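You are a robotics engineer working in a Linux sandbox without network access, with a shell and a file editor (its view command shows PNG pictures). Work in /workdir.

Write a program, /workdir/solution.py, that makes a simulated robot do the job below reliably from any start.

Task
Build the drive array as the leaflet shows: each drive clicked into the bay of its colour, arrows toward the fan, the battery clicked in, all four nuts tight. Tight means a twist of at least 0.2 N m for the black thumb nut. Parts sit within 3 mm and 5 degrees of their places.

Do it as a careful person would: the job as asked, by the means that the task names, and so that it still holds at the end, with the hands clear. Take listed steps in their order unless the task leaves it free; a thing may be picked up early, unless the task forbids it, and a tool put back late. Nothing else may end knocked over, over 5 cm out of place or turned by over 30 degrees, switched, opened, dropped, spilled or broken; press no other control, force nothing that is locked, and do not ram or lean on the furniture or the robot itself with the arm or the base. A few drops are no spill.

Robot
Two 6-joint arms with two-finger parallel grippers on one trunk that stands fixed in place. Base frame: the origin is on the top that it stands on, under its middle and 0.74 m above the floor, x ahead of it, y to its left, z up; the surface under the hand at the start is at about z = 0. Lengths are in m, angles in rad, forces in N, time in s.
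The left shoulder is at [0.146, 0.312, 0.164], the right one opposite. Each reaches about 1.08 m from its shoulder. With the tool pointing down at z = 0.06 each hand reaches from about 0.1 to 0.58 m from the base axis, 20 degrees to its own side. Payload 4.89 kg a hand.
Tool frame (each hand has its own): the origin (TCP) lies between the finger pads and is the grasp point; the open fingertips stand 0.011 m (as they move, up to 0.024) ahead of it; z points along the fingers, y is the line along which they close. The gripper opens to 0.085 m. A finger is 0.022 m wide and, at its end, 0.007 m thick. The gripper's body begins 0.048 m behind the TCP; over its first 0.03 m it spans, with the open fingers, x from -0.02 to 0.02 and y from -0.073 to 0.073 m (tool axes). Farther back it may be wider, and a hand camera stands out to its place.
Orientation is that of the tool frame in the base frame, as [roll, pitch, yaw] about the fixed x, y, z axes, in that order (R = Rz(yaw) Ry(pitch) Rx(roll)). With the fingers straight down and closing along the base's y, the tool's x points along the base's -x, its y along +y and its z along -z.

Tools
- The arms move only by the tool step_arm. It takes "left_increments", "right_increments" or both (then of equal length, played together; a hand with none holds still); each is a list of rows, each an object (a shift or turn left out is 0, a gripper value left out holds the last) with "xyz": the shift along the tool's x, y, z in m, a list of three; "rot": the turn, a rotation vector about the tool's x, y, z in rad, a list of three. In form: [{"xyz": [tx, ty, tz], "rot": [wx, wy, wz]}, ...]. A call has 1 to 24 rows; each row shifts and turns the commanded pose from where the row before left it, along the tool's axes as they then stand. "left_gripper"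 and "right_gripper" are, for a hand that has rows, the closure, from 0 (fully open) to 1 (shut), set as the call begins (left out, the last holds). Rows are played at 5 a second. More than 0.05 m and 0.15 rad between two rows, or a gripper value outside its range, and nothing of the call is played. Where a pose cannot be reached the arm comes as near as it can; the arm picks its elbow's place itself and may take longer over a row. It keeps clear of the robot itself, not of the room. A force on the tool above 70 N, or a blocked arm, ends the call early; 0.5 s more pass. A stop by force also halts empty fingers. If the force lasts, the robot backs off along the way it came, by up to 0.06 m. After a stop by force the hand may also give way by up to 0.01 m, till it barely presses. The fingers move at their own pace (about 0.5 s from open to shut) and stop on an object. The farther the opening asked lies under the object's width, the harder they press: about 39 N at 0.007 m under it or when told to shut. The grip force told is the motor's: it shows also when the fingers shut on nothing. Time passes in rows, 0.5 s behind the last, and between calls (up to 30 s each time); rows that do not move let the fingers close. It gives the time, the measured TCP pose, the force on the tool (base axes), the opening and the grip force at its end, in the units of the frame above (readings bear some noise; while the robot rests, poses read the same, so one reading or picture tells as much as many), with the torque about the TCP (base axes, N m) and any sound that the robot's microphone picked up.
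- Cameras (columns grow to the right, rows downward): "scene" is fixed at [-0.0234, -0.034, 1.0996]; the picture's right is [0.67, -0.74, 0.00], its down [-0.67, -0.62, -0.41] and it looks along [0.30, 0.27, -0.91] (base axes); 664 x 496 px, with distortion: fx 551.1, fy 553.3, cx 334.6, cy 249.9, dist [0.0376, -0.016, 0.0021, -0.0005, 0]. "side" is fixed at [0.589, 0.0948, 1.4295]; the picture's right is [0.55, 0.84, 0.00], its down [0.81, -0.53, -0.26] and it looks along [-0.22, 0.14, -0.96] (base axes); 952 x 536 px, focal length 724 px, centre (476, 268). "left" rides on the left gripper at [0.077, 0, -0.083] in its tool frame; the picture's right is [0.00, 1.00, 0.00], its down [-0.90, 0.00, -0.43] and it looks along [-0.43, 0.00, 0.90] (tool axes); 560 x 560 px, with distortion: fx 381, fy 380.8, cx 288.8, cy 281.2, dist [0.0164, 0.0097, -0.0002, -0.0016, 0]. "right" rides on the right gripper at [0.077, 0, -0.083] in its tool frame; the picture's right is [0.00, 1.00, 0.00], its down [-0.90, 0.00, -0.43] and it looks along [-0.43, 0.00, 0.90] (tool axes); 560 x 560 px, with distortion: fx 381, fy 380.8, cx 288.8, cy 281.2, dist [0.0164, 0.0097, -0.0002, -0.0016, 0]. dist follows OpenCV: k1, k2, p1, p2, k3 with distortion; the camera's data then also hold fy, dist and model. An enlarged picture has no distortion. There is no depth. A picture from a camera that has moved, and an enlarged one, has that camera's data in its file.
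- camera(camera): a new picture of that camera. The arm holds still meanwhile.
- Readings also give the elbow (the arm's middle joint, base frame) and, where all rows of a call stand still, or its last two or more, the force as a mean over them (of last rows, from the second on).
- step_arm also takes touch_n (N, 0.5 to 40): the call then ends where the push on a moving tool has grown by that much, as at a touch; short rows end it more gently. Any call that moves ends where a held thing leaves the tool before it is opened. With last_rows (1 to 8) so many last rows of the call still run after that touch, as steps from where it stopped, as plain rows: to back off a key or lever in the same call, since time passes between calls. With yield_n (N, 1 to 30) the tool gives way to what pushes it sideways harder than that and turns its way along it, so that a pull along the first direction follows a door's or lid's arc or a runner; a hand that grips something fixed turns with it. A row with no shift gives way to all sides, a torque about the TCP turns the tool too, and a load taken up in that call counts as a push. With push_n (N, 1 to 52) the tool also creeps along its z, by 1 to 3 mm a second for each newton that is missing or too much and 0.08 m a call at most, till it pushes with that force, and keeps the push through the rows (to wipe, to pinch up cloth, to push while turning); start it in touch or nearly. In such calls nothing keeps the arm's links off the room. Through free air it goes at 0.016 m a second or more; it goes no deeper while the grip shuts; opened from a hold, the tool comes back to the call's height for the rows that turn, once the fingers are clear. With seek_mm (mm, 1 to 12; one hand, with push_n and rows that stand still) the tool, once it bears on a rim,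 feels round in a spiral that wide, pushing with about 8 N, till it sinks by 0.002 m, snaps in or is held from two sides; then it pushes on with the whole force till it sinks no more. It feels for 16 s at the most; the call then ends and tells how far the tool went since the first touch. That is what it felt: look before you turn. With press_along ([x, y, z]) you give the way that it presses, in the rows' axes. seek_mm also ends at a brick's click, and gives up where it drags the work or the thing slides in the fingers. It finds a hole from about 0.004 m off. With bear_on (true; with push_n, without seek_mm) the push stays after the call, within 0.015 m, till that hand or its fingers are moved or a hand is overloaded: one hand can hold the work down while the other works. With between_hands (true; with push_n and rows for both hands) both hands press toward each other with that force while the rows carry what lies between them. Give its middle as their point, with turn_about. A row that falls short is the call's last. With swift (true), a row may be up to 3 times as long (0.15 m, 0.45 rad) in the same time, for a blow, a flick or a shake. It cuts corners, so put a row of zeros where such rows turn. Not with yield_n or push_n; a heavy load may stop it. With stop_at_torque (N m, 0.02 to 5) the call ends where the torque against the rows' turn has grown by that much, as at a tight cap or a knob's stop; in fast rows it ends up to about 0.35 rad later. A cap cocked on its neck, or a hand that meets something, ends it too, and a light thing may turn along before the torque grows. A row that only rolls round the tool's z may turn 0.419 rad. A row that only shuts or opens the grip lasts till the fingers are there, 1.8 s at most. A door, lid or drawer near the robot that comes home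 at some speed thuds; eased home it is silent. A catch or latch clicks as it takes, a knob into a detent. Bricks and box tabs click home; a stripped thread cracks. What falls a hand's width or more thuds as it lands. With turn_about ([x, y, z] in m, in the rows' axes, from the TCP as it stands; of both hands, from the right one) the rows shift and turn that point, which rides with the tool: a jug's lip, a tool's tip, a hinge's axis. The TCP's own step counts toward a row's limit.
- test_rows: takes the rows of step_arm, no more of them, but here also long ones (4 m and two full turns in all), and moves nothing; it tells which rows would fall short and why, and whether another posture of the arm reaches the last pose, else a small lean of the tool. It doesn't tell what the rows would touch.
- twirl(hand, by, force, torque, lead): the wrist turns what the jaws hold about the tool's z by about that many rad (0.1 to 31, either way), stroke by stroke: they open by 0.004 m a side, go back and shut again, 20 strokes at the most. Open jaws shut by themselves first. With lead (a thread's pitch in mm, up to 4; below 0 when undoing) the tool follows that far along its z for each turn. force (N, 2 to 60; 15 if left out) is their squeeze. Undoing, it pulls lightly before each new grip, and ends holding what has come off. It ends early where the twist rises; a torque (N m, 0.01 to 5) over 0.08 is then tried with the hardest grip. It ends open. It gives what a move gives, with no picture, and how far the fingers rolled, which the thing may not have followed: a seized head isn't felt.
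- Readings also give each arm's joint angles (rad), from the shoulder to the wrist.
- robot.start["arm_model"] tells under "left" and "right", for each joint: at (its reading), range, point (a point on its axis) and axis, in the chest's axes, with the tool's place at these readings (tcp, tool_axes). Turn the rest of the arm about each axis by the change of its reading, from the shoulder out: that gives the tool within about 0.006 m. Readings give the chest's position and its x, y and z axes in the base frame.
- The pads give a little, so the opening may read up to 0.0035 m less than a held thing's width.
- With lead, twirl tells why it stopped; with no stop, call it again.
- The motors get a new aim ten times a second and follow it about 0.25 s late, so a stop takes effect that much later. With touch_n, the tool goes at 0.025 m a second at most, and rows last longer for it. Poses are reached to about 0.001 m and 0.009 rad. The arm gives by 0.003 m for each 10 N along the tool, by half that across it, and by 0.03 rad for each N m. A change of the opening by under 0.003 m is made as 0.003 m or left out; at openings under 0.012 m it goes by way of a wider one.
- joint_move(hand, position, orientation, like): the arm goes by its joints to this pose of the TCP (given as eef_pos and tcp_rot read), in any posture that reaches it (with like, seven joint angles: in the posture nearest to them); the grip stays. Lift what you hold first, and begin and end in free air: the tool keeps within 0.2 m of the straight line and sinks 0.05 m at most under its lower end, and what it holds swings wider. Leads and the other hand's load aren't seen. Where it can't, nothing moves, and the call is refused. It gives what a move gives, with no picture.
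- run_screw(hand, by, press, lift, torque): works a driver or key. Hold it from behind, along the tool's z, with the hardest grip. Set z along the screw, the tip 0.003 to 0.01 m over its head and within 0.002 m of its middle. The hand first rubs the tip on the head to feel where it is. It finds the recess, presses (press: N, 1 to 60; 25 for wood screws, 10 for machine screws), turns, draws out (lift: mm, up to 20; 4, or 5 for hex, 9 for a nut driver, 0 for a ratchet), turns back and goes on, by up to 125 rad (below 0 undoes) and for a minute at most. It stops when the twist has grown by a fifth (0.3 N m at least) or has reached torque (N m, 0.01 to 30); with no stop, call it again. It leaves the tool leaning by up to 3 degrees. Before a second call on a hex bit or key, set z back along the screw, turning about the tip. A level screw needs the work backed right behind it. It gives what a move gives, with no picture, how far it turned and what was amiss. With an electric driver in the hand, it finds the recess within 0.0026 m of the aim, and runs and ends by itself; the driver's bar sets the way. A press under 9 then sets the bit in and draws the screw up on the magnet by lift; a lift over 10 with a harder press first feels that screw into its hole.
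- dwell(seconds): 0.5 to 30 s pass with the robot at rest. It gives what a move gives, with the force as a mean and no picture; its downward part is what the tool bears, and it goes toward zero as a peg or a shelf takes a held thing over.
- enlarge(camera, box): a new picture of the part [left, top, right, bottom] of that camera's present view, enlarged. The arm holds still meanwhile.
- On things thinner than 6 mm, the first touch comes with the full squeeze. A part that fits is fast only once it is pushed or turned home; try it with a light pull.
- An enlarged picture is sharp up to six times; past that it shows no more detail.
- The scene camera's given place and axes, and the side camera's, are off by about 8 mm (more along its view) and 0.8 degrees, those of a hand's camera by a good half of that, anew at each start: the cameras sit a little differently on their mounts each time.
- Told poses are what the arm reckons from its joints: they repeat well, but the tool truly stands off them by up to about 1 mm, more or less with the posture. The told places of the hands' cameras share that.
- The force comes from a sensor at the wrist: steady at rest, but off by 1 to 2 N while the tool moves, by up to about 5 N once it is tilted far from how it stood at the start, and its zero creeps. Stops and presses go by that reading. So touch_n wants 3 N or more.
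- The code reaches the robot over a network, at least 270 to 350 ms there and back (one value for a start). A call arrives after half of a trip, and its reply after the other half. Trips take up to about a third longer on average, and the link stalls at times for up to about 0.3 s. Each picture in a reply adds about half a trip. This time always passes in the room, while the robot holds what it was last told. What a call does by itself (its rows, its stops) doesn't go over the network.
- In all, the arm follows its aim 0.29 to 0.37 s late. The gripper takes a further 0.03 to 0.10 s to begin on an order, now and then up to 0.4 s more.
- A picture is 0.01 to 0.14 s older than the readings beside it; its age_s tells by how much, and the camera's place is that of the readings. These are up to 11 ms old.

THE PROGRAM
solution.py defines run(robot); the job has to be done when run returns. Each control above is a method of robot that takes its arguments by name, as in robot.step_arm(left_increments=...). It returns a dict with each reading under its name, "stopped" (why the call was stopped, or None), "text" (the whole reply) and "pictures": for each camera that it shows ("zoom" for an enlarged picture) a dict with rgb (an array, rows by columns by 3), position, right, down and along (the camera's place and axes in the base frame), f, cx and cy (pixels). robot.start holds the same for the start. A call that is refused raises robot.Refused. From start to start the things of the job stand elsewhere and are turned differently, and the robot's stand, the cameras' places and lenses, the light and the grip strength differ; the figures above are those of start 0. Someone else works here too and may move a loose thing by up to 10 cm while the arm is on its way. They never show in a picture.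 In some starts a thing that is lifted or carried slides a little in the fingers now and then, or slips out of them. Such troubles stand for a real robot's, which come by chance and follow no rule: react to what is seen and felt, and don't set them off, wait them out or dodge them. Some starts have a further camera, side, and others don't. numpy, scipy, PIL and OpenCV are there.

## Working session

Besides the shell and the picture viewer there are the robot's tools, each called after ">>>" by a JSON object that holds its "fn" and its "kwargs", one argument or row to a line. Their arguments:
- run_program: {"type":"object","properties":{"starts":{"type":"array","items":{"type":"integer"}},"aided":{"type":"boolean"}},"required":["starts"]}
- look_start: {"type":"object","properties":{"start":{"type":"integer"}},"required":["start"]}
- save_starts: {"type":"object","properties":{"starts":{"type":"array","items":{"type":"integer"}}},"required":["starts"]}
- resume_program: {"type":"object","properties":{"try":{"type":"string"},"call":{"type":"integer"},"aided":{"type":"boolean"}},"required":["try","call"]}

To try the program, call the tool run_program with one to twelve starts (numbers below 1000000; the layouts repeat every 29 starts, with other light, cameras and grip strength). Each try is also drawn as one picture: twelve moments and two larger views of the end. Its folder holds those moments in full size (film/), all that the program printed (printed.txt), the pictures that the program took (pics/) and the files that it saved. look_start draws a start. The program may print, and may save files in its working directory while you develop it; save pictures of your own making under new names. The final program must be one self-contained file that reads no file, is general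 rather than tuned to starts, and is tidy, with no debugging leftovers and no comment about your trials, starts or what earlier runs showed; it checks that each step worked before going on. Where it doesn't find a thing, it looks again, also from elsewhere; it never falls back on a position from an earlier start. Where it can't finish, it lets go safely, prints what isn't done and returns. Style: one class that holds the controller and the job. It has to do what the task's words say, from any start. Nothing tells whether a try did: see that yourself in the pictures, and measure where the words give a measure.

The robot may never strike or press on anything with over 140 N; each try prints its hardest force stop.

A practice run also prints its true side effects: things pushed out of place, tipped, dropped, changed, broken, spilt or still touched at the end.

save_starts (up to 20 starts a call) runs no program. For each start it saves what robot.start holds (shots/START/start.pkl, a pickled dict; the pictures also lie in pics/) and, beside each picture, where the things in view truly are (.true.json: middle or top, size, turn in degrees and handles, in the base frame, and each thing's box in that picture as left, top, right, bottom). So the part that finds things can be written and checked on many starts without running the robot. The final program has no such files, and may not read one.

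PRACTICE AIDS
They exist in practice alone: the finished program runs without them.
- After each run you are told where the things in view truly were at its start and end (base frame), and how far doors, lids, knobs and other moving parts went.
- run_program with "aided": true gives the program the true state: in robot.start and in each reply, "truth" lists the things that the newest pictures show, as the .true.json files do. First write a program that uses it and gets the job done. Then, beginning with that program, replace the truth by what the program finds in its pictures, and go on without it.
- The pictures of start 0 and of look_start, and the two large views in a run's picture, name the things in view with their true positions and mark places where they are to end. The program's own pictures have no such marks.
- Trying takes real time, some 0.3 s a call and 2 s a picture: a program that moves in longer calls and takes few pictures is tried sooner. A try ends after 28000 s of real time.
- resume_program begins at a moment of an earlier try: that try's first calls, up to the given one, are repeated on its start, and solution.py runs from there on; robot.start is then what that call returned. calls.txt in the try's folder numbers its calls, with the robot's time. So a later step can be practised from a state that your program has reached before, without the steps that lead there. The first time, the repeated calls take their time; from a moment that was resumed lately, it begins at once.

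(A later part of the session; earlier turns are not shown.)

>>> {"fn": "run_program", "kwargs": {
  "starts": [111,112,113,114,115,95,97,102,110,117,121,125],
  "aided": true
}}

```text
start 111: the program ran to its end; ended at 2322 s after 937 calls; force stops 0; side effects: none; picture: runs/021_start111/film.png
truly, at the start (base frame, m): black fan cassette middle [0.375, -0.105, 0.058], turned -90.0 degrees; white dust filter middle [0.375, -0.165, 0.062], turned -90.0 degrees; silver top plate middle [0.378, 0.09, 0.029], turned -90.0 degrees; silver sleeve middle [0.195, -0.1, 0.052], turned -90.0 degrees; silver sleeve middle [0.195, -0.155, 0.052], turned -90.0 degrees; silver sleeve middle [0.26, -0.1, 0.052], turned -90.0 degrees; silver sleeve middle [0.26, -0.155, 0.052], turned -90.0 degrees; red drive middle [0.24, 0.35, 0.061], turned -90.0 degrees; yellow drive middle [0.24, 0.27, 0.061], turned -90.0 degrees; green drive middle [0.24, 0.39, 0.061], turned -90.0 degrees; blue drive middle [0.24, 0.31, 0.061], turned -90.0 degrees; orange battery middle [0.398, 0.313, 0.045], turned -164.0 degrees; black thumb nut middle [0.063, -0.059, 0.008], turned -74.0 degrees; black thumb nut middle [0.165, -0.249, 0.017], turned -117.0 degrees; black thumb nut middle [0.301, -0.15, 0.017], turned 47.0 degrees; black thumb nut middle [0.425, -0.263, 0.008], turned 67.0 degrees
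truly, at the end (base frame, m): black fan cassette middle [0.227, 0.025, 0.068], turned -90.0 degrees; white dust filter middle [0.228, -0.01, 0.072], turned -90.0 degrees; silver top plate middle [0.227, 0.09, 0.151], turned -90.0 degrees; silver sleeve middle [0.178, -0.033, 0.088], turned -89.0 degrees; silver sleeve middle [0.177, 0.211, 0.088], turned -39.0 degrees; silver sleeve middle [0.276, 0.212, 0.088], turned -71.0 degrees; silver sleeve middle [0.278, -0.032, 0.088], turned -69.0 degrees; red drive middle [0.227, 0.163, 0.071], turned -90.0 degrees; yellow drive middle [0.227, 0.13, 0.071], turned -90.0 degrees; green drive middle [0.227, 0.097, 0.071], turned -90.0 degrees; blue drive middle [0.227, 0.064, 0.071], turned -90.0 degrees; orange battery middle [0.227, 0.199, 0.055], turned 90.0 degrees; black thumb nut middle [0.023, -0.055, 0.008], turned -87.0 degrees; black thumb nut middle [0.278, -0.032, 0.143], turned -117.0 degrees; black thumb nut middle [0.177, 0.211, 0.143], turned 70.0 degrees; black thumb nut middle [0.277, 0.212, 0.143], turned 109.0 degrees
sleeve: TEST DROP
plate: the fingers did not get hold of it
plate: TEST DROP
nut: TEST DROP
nut: no grip on it is in reach
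nut: no grip on it is in reach
nut: no grip on it is in reach
nut: no grip on it is in reach
nut: no grip on it is in reach
nut: no grip on it is in reach
nut: no grip on it is in reach
CAP

start 112: the program ran to its end; ended at 1621 s after 592 calls; force stops 0; side effects: none; picture: runs/021_start112/film.png
truly, at the start (base frame, m): black fan cassette middle [0.425, -0.105, 0.058], turned -90.0 degrees; white dust filter middle [0.425, -0.165, 0.062], turned -90.0 degrees; silver top plate middle [0.428, 0.09, 0.029], turned -90.0 degrees; silver sleeve middle [0.245, -0.1, 0.052], turned -90.0 degrees; silver sleeve middle [0.245, -0.155, 0.052], turned -90.0 degrees; silver sleeve middle [0.31, -0.1, 0.052], turned -90.0 degrees; silver sleeve middle [0.31, -0.155, 0.052], turned -90.0 degrees; red drive middle [0.29, 0.35, 0.061], turned -90.0 degrees; yellow drive middle [0.29, 0.27, 0.061], turned -90.0 degrees; green drive middle [0.29, 0.39, 0.061], turned -90.0 degrees; blue drive middle [0.29, 0.31, 0.061], turned -90.0 degrees; orange battery middle [0.462, 0.321, 0.045], turned 136.0 degrees; black thumb nut middle [0.314, -0.228, 0.017], turned -159.0 degrees; black thumb nut middle [0.124, -0.194, 0.008], turned 91.0 degrees; black thumb nut middle [0.375, -0.236, 0.017], turned 25.0 degrees; black thumb nut middle [0.353, -0.115, 0.017], turned -36.0 degrees
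truly, at the end (base frame, m): black fan cassette middle [0.276, 0.026, 0.068], turned -90.0 degrees; white dust filter middle [0.276, -0.008, 0.072], turned -90.0 degrees; silver top plate middle [0.276, 0.09, 0.151], turned -90.0 degrees; silver sleeve middle [0.326, -0.032, 0.088], turned -88.0 degrees; silver sleeve middle [0.326, 0.212, 0.088], turned -45.0 degrees; silver sleeve middle [0.225, -0.031, 0.088], turned -92.0 degrees; silver sleeve middle [0.226, 0.212, 0.088], turned -57.0 degrees; red drive middle [0.276, 0.165, 0.071], turned -90.0 degrees; yellow drive middle [0.276, 0.132, 0.071], turned -90.0 degrees; green drive middle [0.276, 0.099, 0.071], turned -90.0 degrees; blue drive middle [0.276, 0.066, 0.071], turned -90.0 degrees; orange battery middle [0.276, 0.201, 0.055], turned 90.0 degrees; black thumb nut middle [0.226, -0.031, 0.143], turned 174.0 degrees; black thumb nut middle [0.326, 0.213, 0.143], turned 135.0 degrees; black thumb nut middle [0.326, -0.031, 0.143], turned 1.0 degrees; black thumb nut middle [0.226, 0.213, 0.143], turned -76.0 degrees
sleeve: TEST DROP
plate: TEST DROP
nut: TEST DROP
The drive array is built.

start 113: the program ran to its end; ended at 899 s after 467 calls; force stops 0; side effects: none; picture: runs/021_start113/film.png
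truly, at the start (base frame, m): black fan cassette middle [0.472, -0.087, 0.058], turned -170.0 degrees; white dust filter middle [0.425, -0.015, 0.062], turned -90.0 degrees; silver top plate middle [0.428, 0.24, 0.029], turned -90.0 degrees; silver sleeve middle [0.245, 0.05, 0.052], turned -90.0 degrees; silver sleeve middle [0.245, -0.005, 0.052], turned -90.0 degrees; silver sleeve middle [0.31, 0.05, 0.052], turned -90.0 degrees; silver sleeve middle [0.31, -0.005, 0.052], turned -90.0 degrees; red drive middle [0.29, 0.5, 0.061], turned -90.0 degrees; yellow drive middle [0.29, 0.42, 0.061], turned -90.0 degrees; green drive middle [0.29, 0.54, 0.061], turned -90.0 degrees; blue drive middle [0.29, 0.46, 0.061], turned -90.0 degrees; orange battery middle [0.387, 0.493, 0.045], turned 157.0 degrees; black thumb nut middle [0.066, 0.106, 0.008], turned -24.0 degrees; black thumb nut middle [0.132, 0.043, 0.008], turned 148.0 degrees; black thumb nut middle [0.364, -0.091, 0.017], turned -139.0 degrees; black thumb nut middle [0.21, -0.099, 0.017], turned 75.0 degrees
truly, at the end (base frame, m): black fan cassette middle [0.278, 0.176, 0.068], turned 90.0 degrees; white dust filter middle [0.279, 0.141, 0.072], turned -90.0 degrees; silver top plate middle [0.419, 0.211, 0.029], turned -90.0 degrees; silver sleeve middle [0.229, 0.118, 0.088], turned -83.0 degrees; silver sleeve middle [0.328, 0.118, 0.088], turned -89.0 degrees; silver sleeve middle [0.228, 0.362, 0.088], turned -20.0 degrees; silver sleeve middle [0.329, 0.362, 0.088], turned -45.0 degrees; red drive middle [0.278, 0.314, 0.071], turned -90.0 degrees; yellow drive middle [0.278, 0.281, 0.071], turned -90.0 degrees; green drive middle [0.278, 0.248, 0.071], turned -90.0 degrees; blue drive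 middle [0.278, 0.215, 0.071], turned -90.0 degrees; orange battery middle [0.278, 0.35, 0.055], turned -90.0 degrees; black thumb nut middle [0.066, 0.106, 0.008], turned -24.0 degrees; black thumb nut middle [0.132, 0.043, 0.008], turned 148.0 degrees; black thumb nut middle [0.364, -0.091, 0.017], turned -139.0 degrees; black thumb nut middle [0.21, -0.099, 0.017], turned 75.0 degrees
fan: the hand cannot get over it
sleeve: TEST DROP
plate: TEST DROP
plate: the fingers met something on their way down
plate: no grip on it is in reach
STEP FAILED ('plate',) the right arm finds no way to fold back
Stopped: the right arm finds no way to fold back. Not done: plate, nut, nut, nut, nut.

start 114: the program ran to its end; ended at 889 s after 446 calls; force stops 0; side effects: none; picture: runs/021_start114/film.png
truly, at the start (base frame, m): black fan cassette middle [0.375, -0.105, 0.058], turned -90.0 degrees; white dust filter middle [0.375, -0.165, 0.062], turned -90.0 degrees; silver top plate middle [0.378, 0.09, 0.029], turned -90.0 degrees; silver sleeve middle [0.195, -0.1, 0.052], turned -90.0 degrees; silver sleeve middle [0.195, -0.155, 0.052], turned -90.0 degrees; silver sleeve middle [0.26, -0.1, 0.052], turned -90.0 degrees; silver sleeve middle [0.26, -0.155, 0.052], turned -90.0 degrees; red drive middle [0.24, 0.35, 0.061], turned -90.0 degrees; yellow drive middle [0.24, 0.27, 0.061], turned -90.0 degrees; green drive middle [0.24, 0.39, 0.061], turned -90.0 degrees; blue drive middle [0.24, 0.31, 0.061], turned -90.0 degrees; orange battery middle [0.328, 0.313, 0.045], turned -43.0 degrees; black thumb nut middle [0.013, -0.258, 0.008], turned -18.0 degrees; black thumb nut middle [0.02, -0.119, 0.008], turned 57.0 degrees; black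 thumb nut middle [0.08, -0.076, 0.008], turned -14.0 degrees; black thumb nut middle [0.292, -0.261, 0.01], turned -51.0 degrees
truly, at the end (base frame, m): black fan cassette middle [0.227, 0.025, 0.068], turned -90.0 degrees; white dust filter middle [0.228, -0.011, 0.072], turned -90.0 degrees; silver top plate middle [0.378, 0.09, 0.029], turned -90.0 degrees; silver sleeve middle [0.177, 0.211, 0.088], turned -66.0 degrees; silver sleeve middle [0.229, 0.027, 0.132], turned 4.0 degrees; silver sleeve middle [0.278, 0.211, 0.088], turned -67.0 degrees; silver sleeve middle [0.178, -0.033, 0.088], turned -70.0 degrees; red drive middle [0.228, 0.164, 0.071], turned -90.0 degrees; yellow drive middle [0.228, 0.131, 0.071], turned -90.0 degrees; green drive middle [0.228, 0.098, 0.071], turned -90.0 degrees; blue drive middle [0.228, 0.065, 0.071], turned -90.0 degrees; orange battery middle [0.228, 0.2, 0.055], turned -90.0 degrees; black thumb nut middle [0.013, -0.258, 0.008], turned -18.0 degrees; black thumb nut middle [0.02, -0.119, 0.008], turned 57.0 degrees; black thumb nut middle [0.08, -0.076, 0.008], turned -14.0 degrees; black thumb nut middle [0.292, -0.261, 0.01], turned -51.0 degrees
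sleeve: TEST DROP
STEP FAILED ('sleeve', 'sleeve', 'sleeve', 'sleeve') no loose part is to be found for: sleeve
Stopped: no loose part is to be found for: sleeve. Not done: sleeve, plate, nut, nut, nut, nut.

start 115: the program ran to its end; ended at 1838 s after 695 calls; force stops 0; side effects: none; picture: runs/021_start115/film.png
truly, at the start (base frame, m): black fan cassette middle [0.375, -0.105, 0.058], turned -90.0 degrees; white dust filter middle [0.375, -0.165, 0.062], turned -90.0 degrees; silver top plate middle [0.378, 0.09, 0.029], turned -90.0 degrees; silver sleeve middle [0.195, -0.1, 0.052], turned -90.0 degrees; silver sleeve middle [0.195, -0.155, 0.052], turned -90.0 degrees; silver sleeve middle [0.26, -0.1, 0.052], turned -90.0 degrees; silver sleeve middle [0.26, -0.155, 0.052], turned -90.0 degrees; red drive middle [0.24, 0.35, 0.061], turned -90.0 degrees; yellow drive middle [0.24, 0.27, 0.061], turned -90.0 degrees; green drive middle [0.24, 0.39, 0.061], turned -90.0 degrees; blue drive middle [0.24, 0.31, 0.061], turned -90.0 degrees; orange battery middle [0.368, 0.388, 0.045], turned -99.0 degrees; black thumb nut middle [0.212, -0.26, 0.01], turned -78.0 degrees; black thumb nut middle [0.116, -0.143, 0.008], turned 26.0 degrees; black thumb nut middle [0.274, -0.235, 0.017], turned 59.0 degrees; black thumb nut middle [0.375, -0.215, 0.017], turned -90.0 degrees
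truly, at the end (base frame, m): black fan cassette middle [0.227, 0.026, 0.068], turned -90.0 degrees; white dust filter middle [0.228, -0.009, 0.072], turned -90.0 degrees; silver top plate middle [0.227, 0.089, 0.151], turned -90.0 degrees; silver sleeve middle [0.277, -0.032, 0.088], turned -69.0 degrees; silver sleeve middle [0.178, 0.212, 0.088], turned -41.0 degrees; silver sleeve middle [0.278, 0.212, 0.088], turned -67.0 degrees; silver sleeve middle [0.177, -0.032, 0.088], turned -70.0 degrees; red drive middle [0.227, 0.164, 0.071], turned -90.0 degrees; yellow drive middle [0.227, 0.131, 0.071], turned -90.0 degrees; green drive middle [0.227, 0.098, 0.071], turned -90.0 degrees; blue drive middle [0.227, 0.065, 0.071], turned -90.0 degrees; orange battery middle [0.227, 0.2, 0.055], turned -90.0 degrees; black thumb nut middle [0.177, 0.212, 0.143], turned -56.0 degrees; black thumb nut middle [0.177, -0.032, 0.143], turned -2.0 degrees; black thumb nut middle [0.277, -0.032, 0.143], turned 60.0 degrees; black thumb nut middle [0.277, 0.212, 0.143], turned 112.0 degrees
sleeve: TEST DROP
plate: TEST DROP
plate: the fingers met something on their way down
nut: TEST DROP
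The drive array is built.

start 95: the program ran to its end; ended at 1153 s after 606 calls; force stops 0; side effects: none; picture: runs/021_start95/film.png
truly, at the start (base frame, m): black fan cassette middle [0.375, -0.105, 0.058], turned -90.0 degrees; white dust filter middle [0.375, -0.165, 0.062], turned -90.0 degrees; silver top plate middle [0.378, 0.09, 0.029], turned -90.0 degrees; silver sleeve middle [0.195, -0.1, 0.052], turned -90.0 degrees; silver sleeve middle [0.195, -0.155, 0.052], turned -90.0 degrees; silver sleeve middle [0.26, -0.1, 0.052], turned -90.0 degrees; silver sleeve middle [0.26, -0.155, 0.052], turned -90.0 degrees; red drive middle [0.24, 0.35, 0.061], turned -90.0 degrees; yellow drive middle [0.24, 0.27, 0.061], turned -90.0 degrees; green drive middle [0.24, 0.39, 0.061], turned -90.0 degrees; blue drive middle [0.24, 0.31, 0.061], turned -90.0 degrees; orange battery middle [0.349, 0.355, 0.045], turned 47.0 degrees; black thumb nut middle [0.118, -0.068, 0.008], turned 6.0 degrees; black thumb nut middle [0.28, -0.264, 0.008], turned -140.0 degrees; black thumb nut middle [0.049, -0.196, 0.008], turned -47.0 degrees; black thumb nut middle [0.36, -0.232, 0.017], turned -48.0 degrees
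truly, at the end (base frame, m): black fan cassette middle [0.227, 0.026, 0.068], turned -89.0 degrees; white dust filter middle [0.227, -0.009, 0.072], turned -90.0 degrees; silver top plate middle [0.385, 0.096, 0.029], turned -91.0 degrees; silver sleeve middle [0.177, 0.212, 0.088], turned -69.0 degrees; silver sleeve middle [0.278, 0.212, 0.088], turned -92.0 degrees; silver sleeve middle [0.277, -0.032, 0.088], turned -68.0 degrees; silver sleeve middle [0.178, -0.032, 0.088], turned -68.0 degrees; red drive middle [0.228, 0.164, 0.071], turned -90.0 degrees; yellow drive middle [0.228, 0.131, 0.071], turned -90.0 degrees; green drive middle [0.228, 0.098, 0.071], turned -90.0 degrees; blue drive middle [0.228, 0.065, 0.071], turned -90.0 degrees; orange battery middle [0.228, 0.2, 0.055], turned 91.0 degrees; black thumb nut middle [0.118, -0.068, 0.008], turned 6.0 degrees; black thumb nut middle [0.28, -0.264, 0.008], turned -140.0 degrees; black thumb nut middle [0.049, -0.196, 0.008], turned -47.0 degrees; black thumb nut middle [0.36, -0.232, 0.017], turned -48.0 degrees
fan: the hand cannot get over it
filter: the hand cannot get over it
sleeve: TEST DROP
plate: TEST DROP
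plate: the fingers did not get hold of it
plate: the fingers did not get hold of it
plate: the fingers did not get hold of it
plate: the fingers did not get hold of it
plate: the fingers did not get hold of it
plate: the fingers did not get hold of it
EXC iew, apply(T, point))[:, None] + steps[:, None] * across[:, None])
  File "solution.py", line 411, in look_up
    return cv2.remap(image, grid, None, cv2.INTER_LINEAR).reshape(*pixels.shape[:-1], -1)
           ~~~~~~~~~^^^^^^^^^^^^^^^^^^^^^^^^^^^^^^^^^^^^^
cv2.error: OpenCV(4.12.0) /io/opencv/modules/imgproc/src/imgwarp.cpp:1703: error: (-215:Assertion failed) !_map1.empty() in function 'remap'

start 97: the program ran to its end; ended at 1834 s after 646 calls; force stops 0; side effects: none; picture: runs/021_start97/film.png
truly, at the start (base frame, m): black fan cassette middle [0.425, 0.045, 0.058], turned -90.0 degrees; white dust filter middle [0.425, -0.015, 0.062], turned -90.0 degrees; silver top plate middle [0.428, 0.24, 0.029], turned -90.0 degrees; silver sleeve middle [0.245, 0.05, 0.052], turned -90.0 degrees; silver sleeve middle [0.245, -0.005, 0.052], turned -90.0 degrees; silver sleeve middle [0.31, 0.05, 0.052], turned -90.0 degrees; silver sleeve middle [0.31, -0.005, 0.052], turned -90.0 degrees; red drive middle [0.29, 0.5, 0.061], turned -90.0 degrees; yellow drive middle [0.29, 0.42, 0.061], turned -90.0 degrees; green drive middle [0.29, 0.54, 0.061], turned -90.0 degrees; blue drive middle [0.29, 0.46, 0.061], turned -90.0 degrees; orange battery middle [0.493, 0.484, 0.045], turned 173.0 degrees; black thumb nut middle [0.294, -0.112, 0.01], turned 36.0 degrees; black thumb nut middle [0.097, -0.029, 0.008], turned 120.0 degrees; black thumb nut middle [0.227, -0.115, 0.008],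 turned -120.0 degrees; black thumb nut middle [0.097, 0.105, 0.008], turned 122.0 degrees
truly, at the end (base frame, m): black fan cassette middle [0.276, 0.176, 0.068], turned -90.0 degrees; white dust filter middle [0.276, 0.14, 0.072], turned -90.0 degrees; silver top plate middle [0.277, 0.239, 0.151], turned -90.0 degrees; silver sleeve middle [0.326, 0.118, 0.088], turned -91.0 degrees; silver sleeve middle [0.226, 0.117, 0.088], turned -113.0 degrees; silver sleeve middle [0.226, 0.362, 0.088], turned -23.0 degrees; silver sleeve middle [0.326, 0.361, 0.088], turned -46.0 degrees; red drive middle [0.276, 0.314, 0.071], turned -90.0 degrees; yellow drive middle [0.276, 0.281, 0.071], turned -90.0 degrees; blue drive middle [0.276, 0.215, 0.071], turned -90.0 degrees; orange battery middle [0.277, 0.35, 0.055], turned -90.0 degrees; black thumb nut middle [0.327, 0.361, 0.143], turned 98.0 degrees; black thumb nut middle [0.226, 0.118, 0.143], turned 125.0 degrees; black thumb nut middle [0.326, 0.117, 0.143], turned -137.0 degrees; black thumb nut middle [0.227, 0.362, 0.143], turned 103.0 degrees; drive chassis middle [0.276, 0.24, 0.078], turned -90.0 degrees
sleeve: TEST DROP
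plate: TEST DROP
nut: TEST DROP
The drive array is built.

start 102: the program ran to its end; ended at 2054 s after 727 calls; force stops 0; side effects: none; picture: runs/021_start102/film.png
truly, at the start (base frame, m): black fan cassette middle [0.375, -0.055, 0.058], turned -90.0 degrees; white dust filter middle [0.375, -0.115, 0.062], turned -90.0 degrees; silver top plate middle [0.378, 0.14, 0.029], turned -90.0 degrees; silver sleeve middle [0.195, -0.05, 0.052], turned -90.0 degrees; silver sleeve middle [0.195, -0.105, 0.052], turned -90.0 degrees; silver sleeve middle [0.26, -0.05, 0.052], turned -90.0 degrees; silver sleeve middle [0.26, -0.105, 0.052], turned -90.0 degrees; red drive middle [0.24, 0.4, 0.061], turned -90.0 degrees; yellow drive middle [0.24, 0.32, 0.061], turned -90.0 degrees; green drive middle [0.24, 0.44, 0.061], turned -90.0 degrees; blue drive middle [0.24, 0.36, 0.061], turned -90.0 degrees; orange battery middle [0.36, 0.332, 0.045], turned -93.0 degrees; black thumb nut middle [0.327, -0.175, 0.017], turned -167.0 degrees; black thumb nut middle [0.394, -0.182, 0.017], turned -34.0 degrees; black thumb nut middle [0.104, -0.094, 0.008], turned -98.0 degrees; black thumb nut middle [0.13, -0.092, 0.015], turned -73.0 degrees
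truly, at the end (base frame, m): black fan cassette middle [0.226, 0.076, 0.068], turned -90.0 degrees; white dust filter middle [0.227, 0.041, 0.072], turned -90.0 degrees; silver top plate middle [0.227, 0.14, 0.151], turned -90.0 degrees; silver sleeve middle [0.276, 0.262, 0.088], turned -68.0 degrees; silver sleeve middle [0.176, 0.262, 0.088], turned -49.0 degrees; silver sleeve middle [0.276, 0.018, 0.088], turned -68.0 degrees; silver sleeve middle [0.176, 0.018, 0.088], turned -76.0 degrees; red drive middle [0.227, 0.214, 0.071], turned -90.0 degrees; yellow drive middle [0.226, 0.181, 0.071], turned -90.0 degrees; green drive middle [0.226, 0.148, 0.071], turned -90.0 degrees; blue drive middle [0.226, 0.115, 0.071], turned -90.0 degrees; orange battery middle [0.227, 0.25, 0.055], turned 90.0 degrees; black thumb nut middle [0.276, 0.018, 0.143], turned 177.0 degrees; black thumb nut middle [0.177, 0.263, 0.143], turned -3.0 degrees; black thumb nut middle [0.176, 0.019, 0.143], turned -121.0 degrees; black thumb nut middle [0.277, 0.262, 0.143], turned -52.0 degrees
sleeve: TEST DROP
plate: TEST DROP
nut: TEST DROP
The drive array is built.

start 110: the program ran to its end; ended at 2202 s after 1122 calls; force stops 0; side effects: none; picture: runs/021_start110/film.png
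truly, at the start (base frame, m): black fan cassette middle [0.375, -0.105, 0.058], turned -90.0 degrees; white dust filter middle [0.375, -0.165, 0.062], turned -90.0 degrees; silver top plate middle [0.378, 0.09, 0.029], turned -90.0 degrees; silver sleeve middle [0.195, -0.1, 0.052], turned -90.0 degrees; silver sleeve middle [0.195, -0.155, 0.052], turned -90.0 degrees; silver sleeve middle [0.26, -0.1, 0.052], turned -90.0 degrees; silver sleeve middle [0.26, -0.155, 0.052], turned -90.0 degrees; red drive middle [0.24, 0.35, 0.061], turned -90.0 degrees; yellow drive middle [0.24, 0.27, 0.061], turned -90.0 degrees; green drive middle [0.24, 0.39, 0.061], turned -90.0 degrees; blue drive middle [0.24, 0.31, 0.061], turned -90.0 degrees; orange battery middle [0.418, 0.28, 0.045], turned 91.0 degrees; black thumb nut middle [0.121, -0.159, 0.008], turned 71.0 degrees; black thumb nut middle [0.124, -0.053, 0.008], turned -77.0 degrees; black thumb nut middle [0.278, -0.263, 0.008], turned 156.0 degrees; drive array leaflet middle [0.571, 0.28, 0.133], turned -89.0 degrees
truly, at the end (base frame, m): black fan cassette middle [0.228, 0.025, 0.068], turned -90.0 degrees; white dust filter middle [0.228, -0.01, 0.072], turned -90.0 degrees; silver top plate middle [0.378, 0.09, 0.029], turned -90.0 degrees; silver sleeve middle [0.277, 0.211, 0.088], turned -67.0 degrees; silver sleeve middle [0.178, 0.211, 0.088], turned -43.0 degrees; silver sleeve middle [0.178, -0.033, 0.088], turned -68.0 degrees; silver sleeve middle [0.227, -0.226, 0.016], turned 82.0 degrees; red drive middle [0.228, 0.164, 0.071], turned -90.0 degrees; yellow drive middle [0.228, 0.131, 0.071], turned -90.0 degrees; green drive middle [0.228, 0.098, 0.071], turned -90.0 degrees; blue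 drive middle [0.228, 0.065, 0.071], turned -90.0 degrees; orange battery middle [0.228, 0.2, 0.055], turned 90.0 degrees; black thumb nut middle [0.114, -0.287, 0.008], turned -40.0 degrees; black thumb nut middle [0.121, -0.159, 0.008], turned 71.0 degrees; black thumb nut middle [0.124, -0.053, 0.008], turned -77.0 degrees; black thumb nut middle [0.278, -0.263, 0.008], turned 156.0 degrees
sleeve: TEST DROP
sleeve: no grip on it is in reach
sleeve: no grip on it is in reach
sleeve: no grip on it is in reach
sleeve: no grip on it is in reach
sleeve: no grip on it is in reach
sleeve: no grip on it is in reach
sleeve: no grip on it is in reach
sleeve: no grip on it is in reach
sleeve: no grip on it is in reach
sleeve: no grip on it is in reach
sleeve: no grip on it is in reach
sleeve: no grip on it is in reach
sleeve: no grip on it is in reach
STEP FAILED ('sleeve', 'sleeve', 'sleeve', 'sleeve') too many attempts have failed
Stopped: too many attempts have failed. Not done: sleeve, plate, nut, nut, nut, nut.

start 117: the program ran to its end; ended at 1832 s after 644 calls; force stops 0; side effects: none; picture: runs/021_start117/film.png
truly, at the start (base frame, m): black fan cassette middle [0.375, -0.105, 0.058], turned -90.0 degrees; white dust filter middle [0.375, -0.165, 0.062], turned -90.0 degrees; silver top plate middle [0.378, 0.09, 0.029], turned -90.0 degrees; silver sleeve middle [0.195, -0.1, 0.052], turned -90.0 degrees; silver sleeve middle [0.195, -0.155, 0.052], turned -90.0 degrees; silver sleeve middle [0.26, -0.1, 0.052], turned -90.0 degrees; silver sleeve middle [0.26, -0.155, 0.052], turned -90.0 degrees; red drive middle [0.24, 0.35, 0.061], turned -90.0 degrees; yellow drive middle [0.24, 0.27, 0.061], turned -90.0 degrees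; green drive middle [0.24, 0.39, 0.061], turned -90.0 degrees; blue drive middle [0.24, 0.31, 0.061], turned -90.0 degrees; orange battery middle [0.349, 0.346, 0.045], turned 162.0 degrees; black thumb nut middle [0.098, -0.119, 0.008], turned -149.0 degrees; black thumb nut middle [0.423, -0.229, 0.017], turned 137.0 degrees; black thumb nut middle [0.241, -0.228, 0.017], turned -116.0 degrees; black thumb nut middle [0.303, -0.238, 0.017], turned -73.0 degrees
truly, at the end (base frame, m): black fan cassette middle [0.228, 0.026, 0.068], turned -90.0 degrees; white dust filter middle [0.227, -0.009, 0.072], turned -90.0 degrees; silver top plate middle [0.227, 0.09, 0.151], turned -90.0 degrees; silver sleeve middle [0.277, -0.032, 0.088], turned -156.0 degrees; silver sleeve middle [0.177, -0.032, 0.088], turned -65.0 degrees; silver sleeve middle [0.177, 0.212, 0.088], turned -67.0 degrees; silver sleeve middle [0.276, 0.212, 0.088], turned -66.0 degrees; red drive middle [0.227, 0.164, 0.071], turned -90.0 degrees; yellow drive middle [0.227, 0.131, 0.071], turned -90.0 degrees; green drive middle [0.227, 0.098, 0.071], turned -90.0 degrees; blue drive middle [0.227, 0.065, 0.071], turned -90.0 degrees; black thumb nut middle [0.177, -0.032, 0.143], turned 179.0 degrees; black thumb nut middle [0.277, 0.212, 0.143], turned 137.0 degrees; black thumb nut middle [0.277, -0.032, 0.143], turned -120.0 degrees; black thumb nut middle [0.177, 0.212, 0.143], turned -46.0 degrees; drive chassis middle [0.227, 0.09, 0.078], turned -90.0 degrees
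sleeve: TEST DROP
sleeve: the hand cannot get to its place
plate: TEST DROP
nut: TEST DROP
The drive array is built.

start 121: the program ran to its end; ended at 982 s after 511 calls; force stops 0; side effects: none; picture: runs/021_start121/film.png
truly, at the start (base frame, m): black fan cassette middle [0.425, 0.045, 0.058], turned -90.0 degrees; white dust filter middle [0.425, -0.015, 0.062], turned -90.0 degrees; silver top plate middle [0.428, 0.24, 0.029], turned -90.0 degrees; silver sleeve middle [0.245, 0.05, 0.052], turned -90.0 degrees; silver sleeve middle [0.245, -0.005, 0.052], turned -90.0 degrees; silver sleeve middle [0.31, 0.05, 0.052], turned -90.0 degrees; silver sleeve middle [0.31, -0.005, 0.052], turned -90.0 degrees; red drive middle [0.29, 0.5, 0.061], turned -90.0 degrees; yellow drive middle [0.29, 0.42, 0.061], turned -90.0 degrees; green drive middle [0.29, 0.54, 0.061], turned -90.0 degrees; blue drive middle [0.29, 0.46, 0.061], turned -90.0 degrees; orange battery middle [0.462, 0.539, 0.045], turned 45.0 degrees; black thumb nut middle [0.119, 0.105, 0.008], turned 45.0 degrees; black thumb nut middle [0.252, -0.091, 0.017], turned 138.0 degrees; black thumb nut middle [0.337, -0.117, 0.01], turned -94.0 degrees; black thumb nut middle [0.15, -0.097, 0.008], turned -120.0 degrees
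truly, at the end (base frame, m): black fan cassette middle [0.278, 0.176, 0.068], turned -90.0 degrees; white dust filter middle [0.278, 0.141, 0.072], turned -90.0 degrees; silver top plate middle [0.445, 0.245, 0.029], turned -90.0 degrees; silver sleeve middle [0.327, 0.118, 0.088], turned -83.0 degrees; silver sleeve middle [0.228, 0.362, 0.088], turned -69.0 degrees; silver sleeve middle [0.328, 0.362, 0.088], turned -43.0 degrees; silver sleeve middle [0.228, 0.118, 0.088], turned -101.0 degrees; red drive middle [0.278, 0.314, 0.071], turned -90.0 degrees; yellow drive middle [0.278, 0.281, 0.071], turned -90.0 degrees; green drive middle [0.278, 0.248, 0.071], turned -90.0 degrees; blue drive middle [0.278, 0.215, 0.071], turned -90.0 degrees; orange battery middle [0.278, 0.35, 0.055], turned 90.0 degrees; black thumb nut middle [0.119, 0.105, 0.008], turned 45.0 degrees; black thumb nut middle [0.252, -0.091, 0.017], turned 138.0 degrees; black thumb nut middle [0.337, -0.117, 0.01], turned -94.0 degrees; black thumb nut middle [0.15, -0.097, 0.008], turned -120.0 degrees
filter: the hand cannot get to its place
sleeve: TEST DROP
plate: TEST DROP
plate: the fingers did not get hold of it
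plate: the fingers did not get hold of it
plate: the fingers did not get hold of it
EXC iew, apply(T, point))[:, None] + steps[:, None] * across[:, None])
  File "solution.py", line 411, in look_up
    return cv2.remap(image, grid, None, cv2.INTER_LINEAR).reshape(*pixels.shape[:-1], -1)
           ~~~~~~~~~^^^^^^^^^^^^^^^^^^^^^^^^^^^^^^^^^^^^^
cv2.error: OpenCV(4.12.0) /io/opencv/modules/imgproc/src/imgwarp.cpp:1703: error: (-215:Assertion failed) !_map1.empty() in function 'remap'

start 125: the program ran to its end; ended at 2327 s after 940 calls; force stops 0; side effects: none; picture: runs/021_start125/film.png
truly, at the start (base frame, m): black fan cassette middle [0.303, -0.1, 0.058], turned -7.0 degrees; white dust filter middle [0.375, -0.165, 0.062], turned -90.0 degrees; silver top plate middle [0.378, 0.09, 0.029], turned -90.0 degrees; silver sleeve middle [0.195, -0.1, 0.052], turned -90.0 degrees; silver sleeve middle [0.195, -0.155, 0.052], turned -90.0 degrees; silver sleeve middle [0.26, -0.1, 0.052], turned -90.0 degrees; silver sleeve middle [0.26, -0.155, 0.052], turned -90.0 degrees; red drive middle [0.24, 0.35, 0.061], turned -90.0 degrees; yellow drive middle [0.24, 0.27, 0.061], turned -90.0 degrees; green drive middle [0.24, 0.39, 0.061], turned -90.0 degrees; blue drive middle [0.24, 0.31, 0.061], turned -90.0 degrees; orange battery middle [0.396, 0.29, 0.045], turned 161.0 degrees; black thumb nut middle [0.098, -0.223, 0.008], turned -139.0 degrees; black thumb nut middle [0.274, -0.235, 0.017], turned 148.0 degrees; black thumb nut middle [0.374, -0.265, 0.013], turned -177.0 degrees; black thumb nut middle [0.197, -0.242, 0.017], turned 10.0 degrees
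truly, at the end (base frame, m): black fan cassette middle [0.227, 0.026, 0.068], turned -90.0 degrees; white dust filter middle [0.226, -0.009, 0.072], turned -90.0 degrees; silver top plate middle [0.226, 0.09, 0.151], turned -90.0 degrees; silver sleeve middle [0.277, 0.212, 0.088], turned -67.0 degrees; silver sleeve middle [0.276, -0.032, 0.088], turned -68.0 degrees; silver sleeve middle [0.177, 0.212, 0.088], turned -45.0 degrees; silver sleeve middle [0.176, -0.032, 0.088], turned -68.0 degrees; red drive middle [0.227, 0.164, 0.071], turned -90.0 degrees; yellow drive middle [0.227, 0.131, 0.071], turned -90.0 degrees; blue drive middle [0.227, 0.065, 0.071], turned -90.0 degrees; orange battery middle [0.227, 0.2, 0.055], turned 90.0 degrees; black thumb nut middle [0.176, -0.032, 0.143], turned -153.0 degrees; black thumb nut middle [0.276, -0.032, 0.143], turned 149.0 degrees; black thumb nut middle [0.374, -0.265, 0.013], turned -177.0 degrees; black thumb nut middle [0.379, -0.011, 0.017], turned 151.0 degrees; drive parts board middle [0.3, 0.09, 0.013], turned -90.0 degrees
sleeve: TEST DROP
plate: TEST DROP
nut: it is not where it was
nut: TEST DROP
CAP
```

```bash
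cd /workdir; for s in 113 95 121 117; do echo "== $s"; grep -B4 -E "PRINT.*the hand cannot" runs/021_start$s/log.txt | cut -c1-220; done; grep -c OFF runs/021_*/log.txt | tr '\n' ' '; grep -B12 -A3 "Traceback" runs/021_start121/log.txt | cut -c1-200; grep -A22 Traceback runs/021_start121/log.txt | grep File
```

```text
== 113
===== install fan [473.2 -85.9 59.0] y100.1 t0.7
WAY left cost 0.21 gap 37 grip [0.0 -0.0 50.1] y180.0 t0.0 take [472.6 -86.1 109.1] y-79.9 t0.7 put [279.0 175.8 118.1] y0.0 t0.0
204 step L 369s [469.0 -86.1 153.2] [0.7 -0.2 99.7] F [-0.1 -0.3 0.7] g37.2 c=0.56 
205 step L 371s [468.9 -86.0 153.2] [0.7 -0.2 99.7] F [-0.3 0.5 0.6] g37.2  OFF 7
PRINT fan: the hand cannot get over it
== 95
WAY right cost 0.19 gap 37 grip [-0.0 0.0 50.1] y0.0 t0.0 take [374.5 -105.1 107.7] y0.2 t0.5 put [227.2 25.9 118.1] y-0.1 t0.0
208 step R 370s [375.9 -90.5 160.1] [0.9 -0.3 -172.4] F [0.0 0.5 0.2] g37.2 c=0.56 
209 step R 372s [377.5 -100.9 157.9] [0.8 -0.3 -179.7] F [0.1 0.0 -0.1] g37.2 c=0.56 OFF 5
210 step R 373s [377.5 -100.9 157.9] [0.8 -0.3 -179.7] F [0.1 0.2 0.1] g37.2  OFF 5
PRINT fan: the hand cannot get over it
--
WAY right cost 0.19 gap 24 grip [-0.0 0.0 54.5] y0.0 t0.0 take [374.4 -165.3 116.5] y-0.0 t0.3 put [227.4 -9.2 126.5] y0.1 t0.0
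257 step R 476s [375.2 -153.1 185.1] [0.9 -0.3 -171.2] F [-0.3 0.7 0.1] g24.3 c=0.72 
258 step R 478s [379.0 -161.7 165.4] [0.9 -0.3 -178.6] F [0.1 0.4 -0.2] g24.3 c=0.72 OFF 6
259 step R 479s [379.0 -161.7 165.4] [0.9 -0.3 -178.6] F [-0.1 0.4 0.2] g24.3  OFF 6
PRINT filter: the hand cannot get over it
== 121
220 step L 389s [424.9 -13.7 116.1] [-0.2 -0.2 180.0] F [0.1 -0.3 1.0] g12.0 c=1.0 
221 step L 391s [426.0 -13.5 151.3] [-0.2 -0.3 180.0] F [0.2 -0.1 -0.2] g12.0 touch_n=15 
223 step L 396s [281.7 143.5 174.8] [0.5 -1.6 -180.0] F [0.2 -0.6 -0.1] g12.0  OFF 4
224 step L 397s [281.7 143.5 174.8] [0.5 -1.6 -180.0] F [-0.1 -0.4 0.3] g12.0  OFF 5
PRINT filter: the hand cannot get to its place
== 117
293 step R 546s [194.5 -100.2 96.9] [-0.1 -0.6 -114.4] F [0.2 -0.1 1.1] g14.8 c=1.0 OFF 4
294 step R 548s [194.0 -100.2 132.1] [-0.1 -0.6 -114.4] F [0.2 -0.5 0.1] g14.8 touch_n=15 OFF 5
296 step R 553s [280.0 207.0 272.5] [-0.1 0.1 -90.0] F [0.1 0.5 0.3] g14.8  OFF 4
297 step R 554s [280.0 206.9 272.5] [-0.1 0.0 -90.0] F [0.2 -0.1 0.2] g14.8  OFF 5
PRINT sleeve: the hand cannot get to its place
runs/021_start102/log.txt:28 runs/021_start110/log.txt:12 runs/021_start111/log.txt:24 runs/021_start112/log.txt:81 runs/021_start113/log.txt:13 runs/021_start114/log.txt:15 runs/021_start115/log.txt:106 runs/021_start117/log.txt:40 runs/021_start121/log.txt:24 runs/021_start125/log.txt:21 runs/021_start95/log.txt:21 runs/021_start97/log.txt:24 500 step R 963s [444.8 244.8 89.1] [0.0 0.0 -90.3] F [0.4 -0.3 0.3] g0.0 c=1.0 
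501 step R 965s [444.8 244.8 89.1] [0.0 0.0 -90.3] F [0.4 -0.3 0.3] g28.1 c=0.67 
PRINT plate: the fingers did not get hold of it
===== recover plate [444.7 244.5 46.3] y-0.2 t0.2
502 step R 967s [445.0 245.0 129.8] [0.0 0.0 -90.3] F [-0.3 -0.0 0.1] g28.1  
===== inspect plate [444.7 244.5 46.3] y-0.2 t0.2
504 step R 971s [463.2 233.4 248.2] [0.2 3.1 -28.7] F [-0.1 -0.3 0.3] g85.1 c=0.0 
505 pic inspect plate [55, 0, 523, 468]
507 step R 977s [433.6 225.8 248.7] [-0.2 3.0 -120.2] F [0.3 -0.2 -0.2] g85.1 c=0.0 
508 pic inspect plate [52, 0, 460, 407]
510 step R 982s [425.2 255.8 249.0] [-0.1 2.6 148.5] F [0.2 -0.5 -0.2] g85.1 c=0.0 
511 pic inspect plate [60, 0, 525, 464]
Traceback (most recent call last):
  File "solution.py", line 1650, in do_step
    if self.install(part):
       ~~~~~~~~~~~~^^^^^^
--
    r = f(self, *a, **k)
  File "solution.py", line 1600, in install
    self.take(part, way)
    ~~~~~~~~~^^^^^^^^^^^
  File "solution.py", line 1719, in g
    r = f(self, *a, **k)
  File "solution.py", line 1390, in take
    raise RuntimeError('the fingers did not get hold of it')
RuntimeError: the fingers did not get hold of it

During handling of the above exception, another exception occurred:

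Traceback (most recent call last):
  File "solution.py", line 1744, in run
    j.work()
    ~~~~~~^^
  File "solution.py", line 1650, in do_step
  File "solution.py", line 1719, in g
  File "solution.py", line 1600, in install
  File "solution.py", line 1719, in g
  File "solution.py", line 1390, in take
  File "solution.py", line 1744, in run
  File "solution.py", line 1666, in work
  File "solution.py", line 1787, in do_step
  File "solution.py", line 1654, in do_step
  File "solution.py", line 1719, in g
  File "solution.py", line 1625, in recover
  File "solution.py", line 1719, in g
  File "solution.py", line 1331, in inspect
```

```bash
cd /workdir; for s in 121 95 113 111 115; do echo "== $s"; sed -n '/DROP plate/,$p' runs/021_start$s/log.txt | grep -E "DROP|SIGHT|INSPECT|fit take|PRINT|=== (drag|turn)|pic" | cut -c1-200 | head -16; done
```

```text
== 121
DROP plate [352.5 244.5 172.0] y-0.2 t0.4 [('silver top plate', [0.46, 0.245, 0.029], -90.0, 139)]
PRINT plate: TEST DROP
409 pic look_again plate [0, 0, 560, 560]
412 pic look_again plate [0, 0, 560, 560]
415 pic look_again plate [0, 0, 560, 560]
SIGHT plate 0.59 [471.6 244.8 42.9] y179.8 t41.2
418 pic  [57, 0, 504, 447]
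421 pic  [89, 0, 478, 389]
424 pic  [99, 0, 552, 453]
INSPECT True [471.8 244.7 42.3] y-180.0 t41.3
===== turn_up plate [471.8 244.7 42.3] y-180.0 t41.3
===== drag plate [471.8 244.7 42.3] y-180.0 t41.3
434 pic drag plate/look_again plate [0, 0, 560, 560]
437 pic drag plate/look_again plate [0, 0, 560, 560]
440 pic drag plate/look_again plate [0, 0, 560, 560]
SIGHT plate 0.69 [444.6 244.9 46.6] y-0.3 t0.2
== 95
DROP plate [302.0 94.5 172.4] y-0.1 t0.2 [('silver top plate', [0.4, 0.096, 0.029], -91.0, 139)]
PRINT plate: TEST DROP
436 pic look_again plate [0, 0, 560, 560]
439 pic look_again plate [0, 0, 560, 560]
442 pic look_again plate [0, 0, 560, 560]
SIGHT plate 0.64 [411.9 95.3 42.8] y179.4 t41.3
445 pic  [50, 0, 502, 451]
448 pic  [86, 0, 474, 388]
451 pic  [94, 0, 560, 465]
INSPECT True [411.9 95.2 43.2] y179.4 t41.4
===== turn_up plate [411.9 95.2 43.2] y179.4 t41.4
===== drag plate [411.9 95.2 43.2] y179.4 t41.4
461 pic drag plate/look_again plate [0, 0, 560, 560]
464 pic drag plate/look_again plate [0, 0, 560, 560]
467 pic drag plate/look_again plate [0, 0, 560, 560]
SIGHT plate 0.67 [384.9 95.4 47.3] y-0.6 t0.3
== 113
DROP plate [428.7 239.8 85.1] y-0.1 t0.3 [('silver top plate', [0.429, 0.24, 0.029], -90.0, 0)]
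PRINT plate: TEST DROP
433 pic look_again plate [0, 0, 560, 560]
436 pic look_again plate [0, 0, 560, 560]
439 pic look_again plate [0, 0, 560, 560]
SIGHT plate 0.80 [430.1 239.8 10.3] y-0.1 t0.3
445 pic  [93, 0, 475, 381]
448 pic take plate [107, 0, 463, 356]
  fit take plate plate 0.80 [430.4 239.7 9.8] y-0.1 t0.2 from first start [0.3 -0.1 -0.5]
PRINT plate: the fingers met something on their way down
454 pic inspect plate [34, 0, 456, 421]
457 pic inspect plate [32, 0, 527, 494]
460 pic inspect plate [38, 0, 448, 409]
INSPECT True [478.6 208.0 246.5] y-85.5 t85.6
===== turn_up plate [478.6 208.0 246.5] y-85.5 t85.6
===== drag plate [478.6 208.0 246.5] y-85.5 t85.6
== 111
DROP plate [341.6 151.2 176.4] y0.2 t0.1 [('silver top plate', [0.356, 0.158, 0.046], -90.0, 17)]
PRINT plate: TEST DROP
414 pic look_again plate [0, 0, 560, 560]
417 pic look_again plate [0, 0, 560, 560]
420 pic look_again plate [0, 0, 560, 560]
SIGHT plate 0.76 [351.3 157.1 29.1] y-0.1 t16.8
423 pic  [42, 0, 514, 471]
426 pic  [70, 0, 459, 389]
429 pic  [62, 0, 542, 480]
INSPECT True [351.2 156.8 28.7] y-0.0 t16.7
434 pic  [103, 0, 479, 376]
437 pic take plate [116, 0, 467, 351]
  fit take plate plate 0.84 [351.1 157.0 28.6] y-0.1 t16.8 from first start [-0.1 0.1 -0.1]
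445 pic enter plate/measure [0, 0, 560, 560]
457 pic push_home plate/offset plate [75, 0, 485, 409]
460 pic push_home plate/offset plate [70, 0, 455, 384]
== 115
DROP plate [378.0 89.5 85.7] y-0.1 t0.7 [('silver top plate', [0.378, 0.09, 0.029], -90.0, 0)]
PRINT plate: TEST DROP
395 pic look_again plate [0, 0, 560, 560]
398 pic look_again plate [0, 0, 560, 560]
401 pic look_again plate [0, 0, 560, 560]
SIGHT plate 0.80 [378.3 90.0 10.9] y-0.1 t0.2
406 pic  [100, 0, 484, 383]
409 pic take plate [115, 0, 475, 359]
  fit take plate plate 0.79 [378.4 89.6 11.1] y-0.1 t0.3 from first start [0.1 -0.4 0.2]
PRINT plate: the fingers met something on their way down
417 pic inspect plate [61, 0, 523, 462]
420 pic inspect plate [59, 0, 468, 409]
423 pic inspect plate [65, 0, 527, 461]
INSPECT True [361.8 115.7 11.4] y-179.6 t0.2
428 pic  [101, 0, 484, 383]
431 pic take plate [114, 0, 473, 358]
```

```bash
cd /workdir; cat ms.py | head -20; python ms.py 021_121:409 021_121:418 021_121:437 021_95:439 021_113:448 021_113:454 021_115:409 021_115:420; sed -n '/DROP plate/,$p' runs/021_start113/log.txt | cut -c1-200 | sed -n '8,42p'
```

```text
# ms.py run:n run:n ... -> v/ps.png (pictures of several runs)
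import sys,pickle,glob,cv2,numpy as np
ims=[]; S=int(sys.argv[1][1:]) if sys.argv[1][0]=='s' else 420
for a in [a for a in sys.argv[1:] if a[0]!='s']:
    run,n=a.split(':'); run=run.replace('_','_start'); I=pickle.load(open(f'/workdir/runs/{run}/index.pkl','rb'))
    F=[f for f in sorted(glob.glob(f'/workdir/runs/{run}/pics/*.png'),key=lambda f:int(f.split('/')[-1].split('_')[0])) if '/000_' not in f]
    M={i['n']:f for i,f in zip(I,F)}; n=min(M,key=lambda m:abs(m-int(n)))
    im=cv2.imread(M[n]); im=(255*(im/255.)**0.7).astype(np.uint8); im=cv2.resize(im,(S,S),interpolation=cv2.INTER_AREA); cv2.putText(im,a.split(':')[0][4:]+':%d'%n,(4,18),0,.6,(0,255,255),2); ims.append(im)
k=min(len(ims),max(1,1300//S)); ims+=[ims[0]*0]*(-len(ims)%k)
cv2.imwrite('/workdir/v/ps.png',np.vstack([np.hstack(ims[i:i+k]) for i in range(0,len(ims),k)]))
436 pic look_again plate [0, 0, 560, 560]
438 step L 844s [404.6 188.7 297.9] [0.1 3.1 -114.6] F [0.4 -0.0 0.1] g84.8 c=0.0 
439 pic look_again plate [0, 0, 560, 560]
SIGHT plate 0.80 [430.1 239.8 10.3] y-0.1 t0.3
===== install plate [430.1 239.8 10.3] y-0.1 t0.3
WAY left cost 0.09 gap 28 grip [0.0 0.0 42.9] y-90.0 t0.0 take [429.9 239.7 53.3] y-90.1 t0.3 put [279.2 239.8 175.4] y-90.0 t0.0
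443 step L 853s [278.6 240.4 324.7] [-0.2 0.1 90.2] F [0.5 0.1 0.1] g84.8 c=0.0 
444 step L 854s [278.7 240.4 324.7] [-0.2 0.1 90.2] F [0.8 0.0 0.3] g84.8 c=0.0 
445 pic  [93, 0, 475, 381]
  fit track_chassis chassis 0.83 [279.2 239.7 43.9] y-0.0 t0.0 from first start [0.0 -0.1 -1.1]
447 step L 858s [428.2 240.3 242.4] [-0.5 -0.1 90.2] F [1.0 -0.3 -0.1] g27.9 c=0.67 
448 pic take plate [107, 0, 463, 356]
  fit take plate plate 0.80 [430.4 239.7 9.8] y-0.1 t0.2 from first start [0.3 -0.1 -0.5]
449 step L 861s [429.9 239.3 87.9] [-0.2 -0.5 89.7] F [0.4 -0.6 0.2] g27.9  
450 step L 863s [430.5 239.4 72.9] [-0.1 -0.4 89.7] F [0.4 0.2 1.8] g27.9 touch_n=5 stopped in row 5 (left hand): TOUCH
PRINT plate: the fingers met something on their way down
===== recover plate [430.4 239.7 9.8] y-0.1 t0.2
451 step L 865s [430.5 239.6 113.0] [-0.2 -0.5 89.7] F [-0.2 -0.2 0.3] g27.9  
===== inspect plate [430.4 239.7 9.8] y-0.1 t0.2
453 step L 868s [440.2 259.5 213.1] [-0.2 2.9 62.5] F [-0.2 0.1 0.2] g85.3 c=0.0 
454 pic inspect plate [34, 0, 456, 421]
456 step L 873s [408.9 250.4 213.1] [0.0 2.8 154.1] F [0.1 -0.1 -0.1] g84.8 c=0.0 
457 pic inspect plate [32, 0, 527, 494]
459 step L 878s [420.1 219.9 212.8] [0.1 3.1 -114.6] F [0.4 -0.0 0.0] g84.8 c=0.0 
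460 pic inspect plate [38, 0, 448, 409]
INSPECT True [478.6 208.0 246.5] y-85.5 t85.6
===== install plate [478.6 208.0 246.5] y-85.5 t85.6
WAY None
===== turn_up plate [478.6 208.0 246.5] y-85.5 t85.6
WAY None
WAY None
WAY None
===== drag plate [478.6 208.0 246.5] y-85.5 t85.6
462 step L 888s [408.7 250.8 213.2] [0.2 3.1 154.2] F [0.3 -0.5 -0.1] g84.8  
464 step L 893s [21.6 251.9 696.1] [-0.1 0.2 128.6] F [-0.4 0.4 0.3] g85.3  
```

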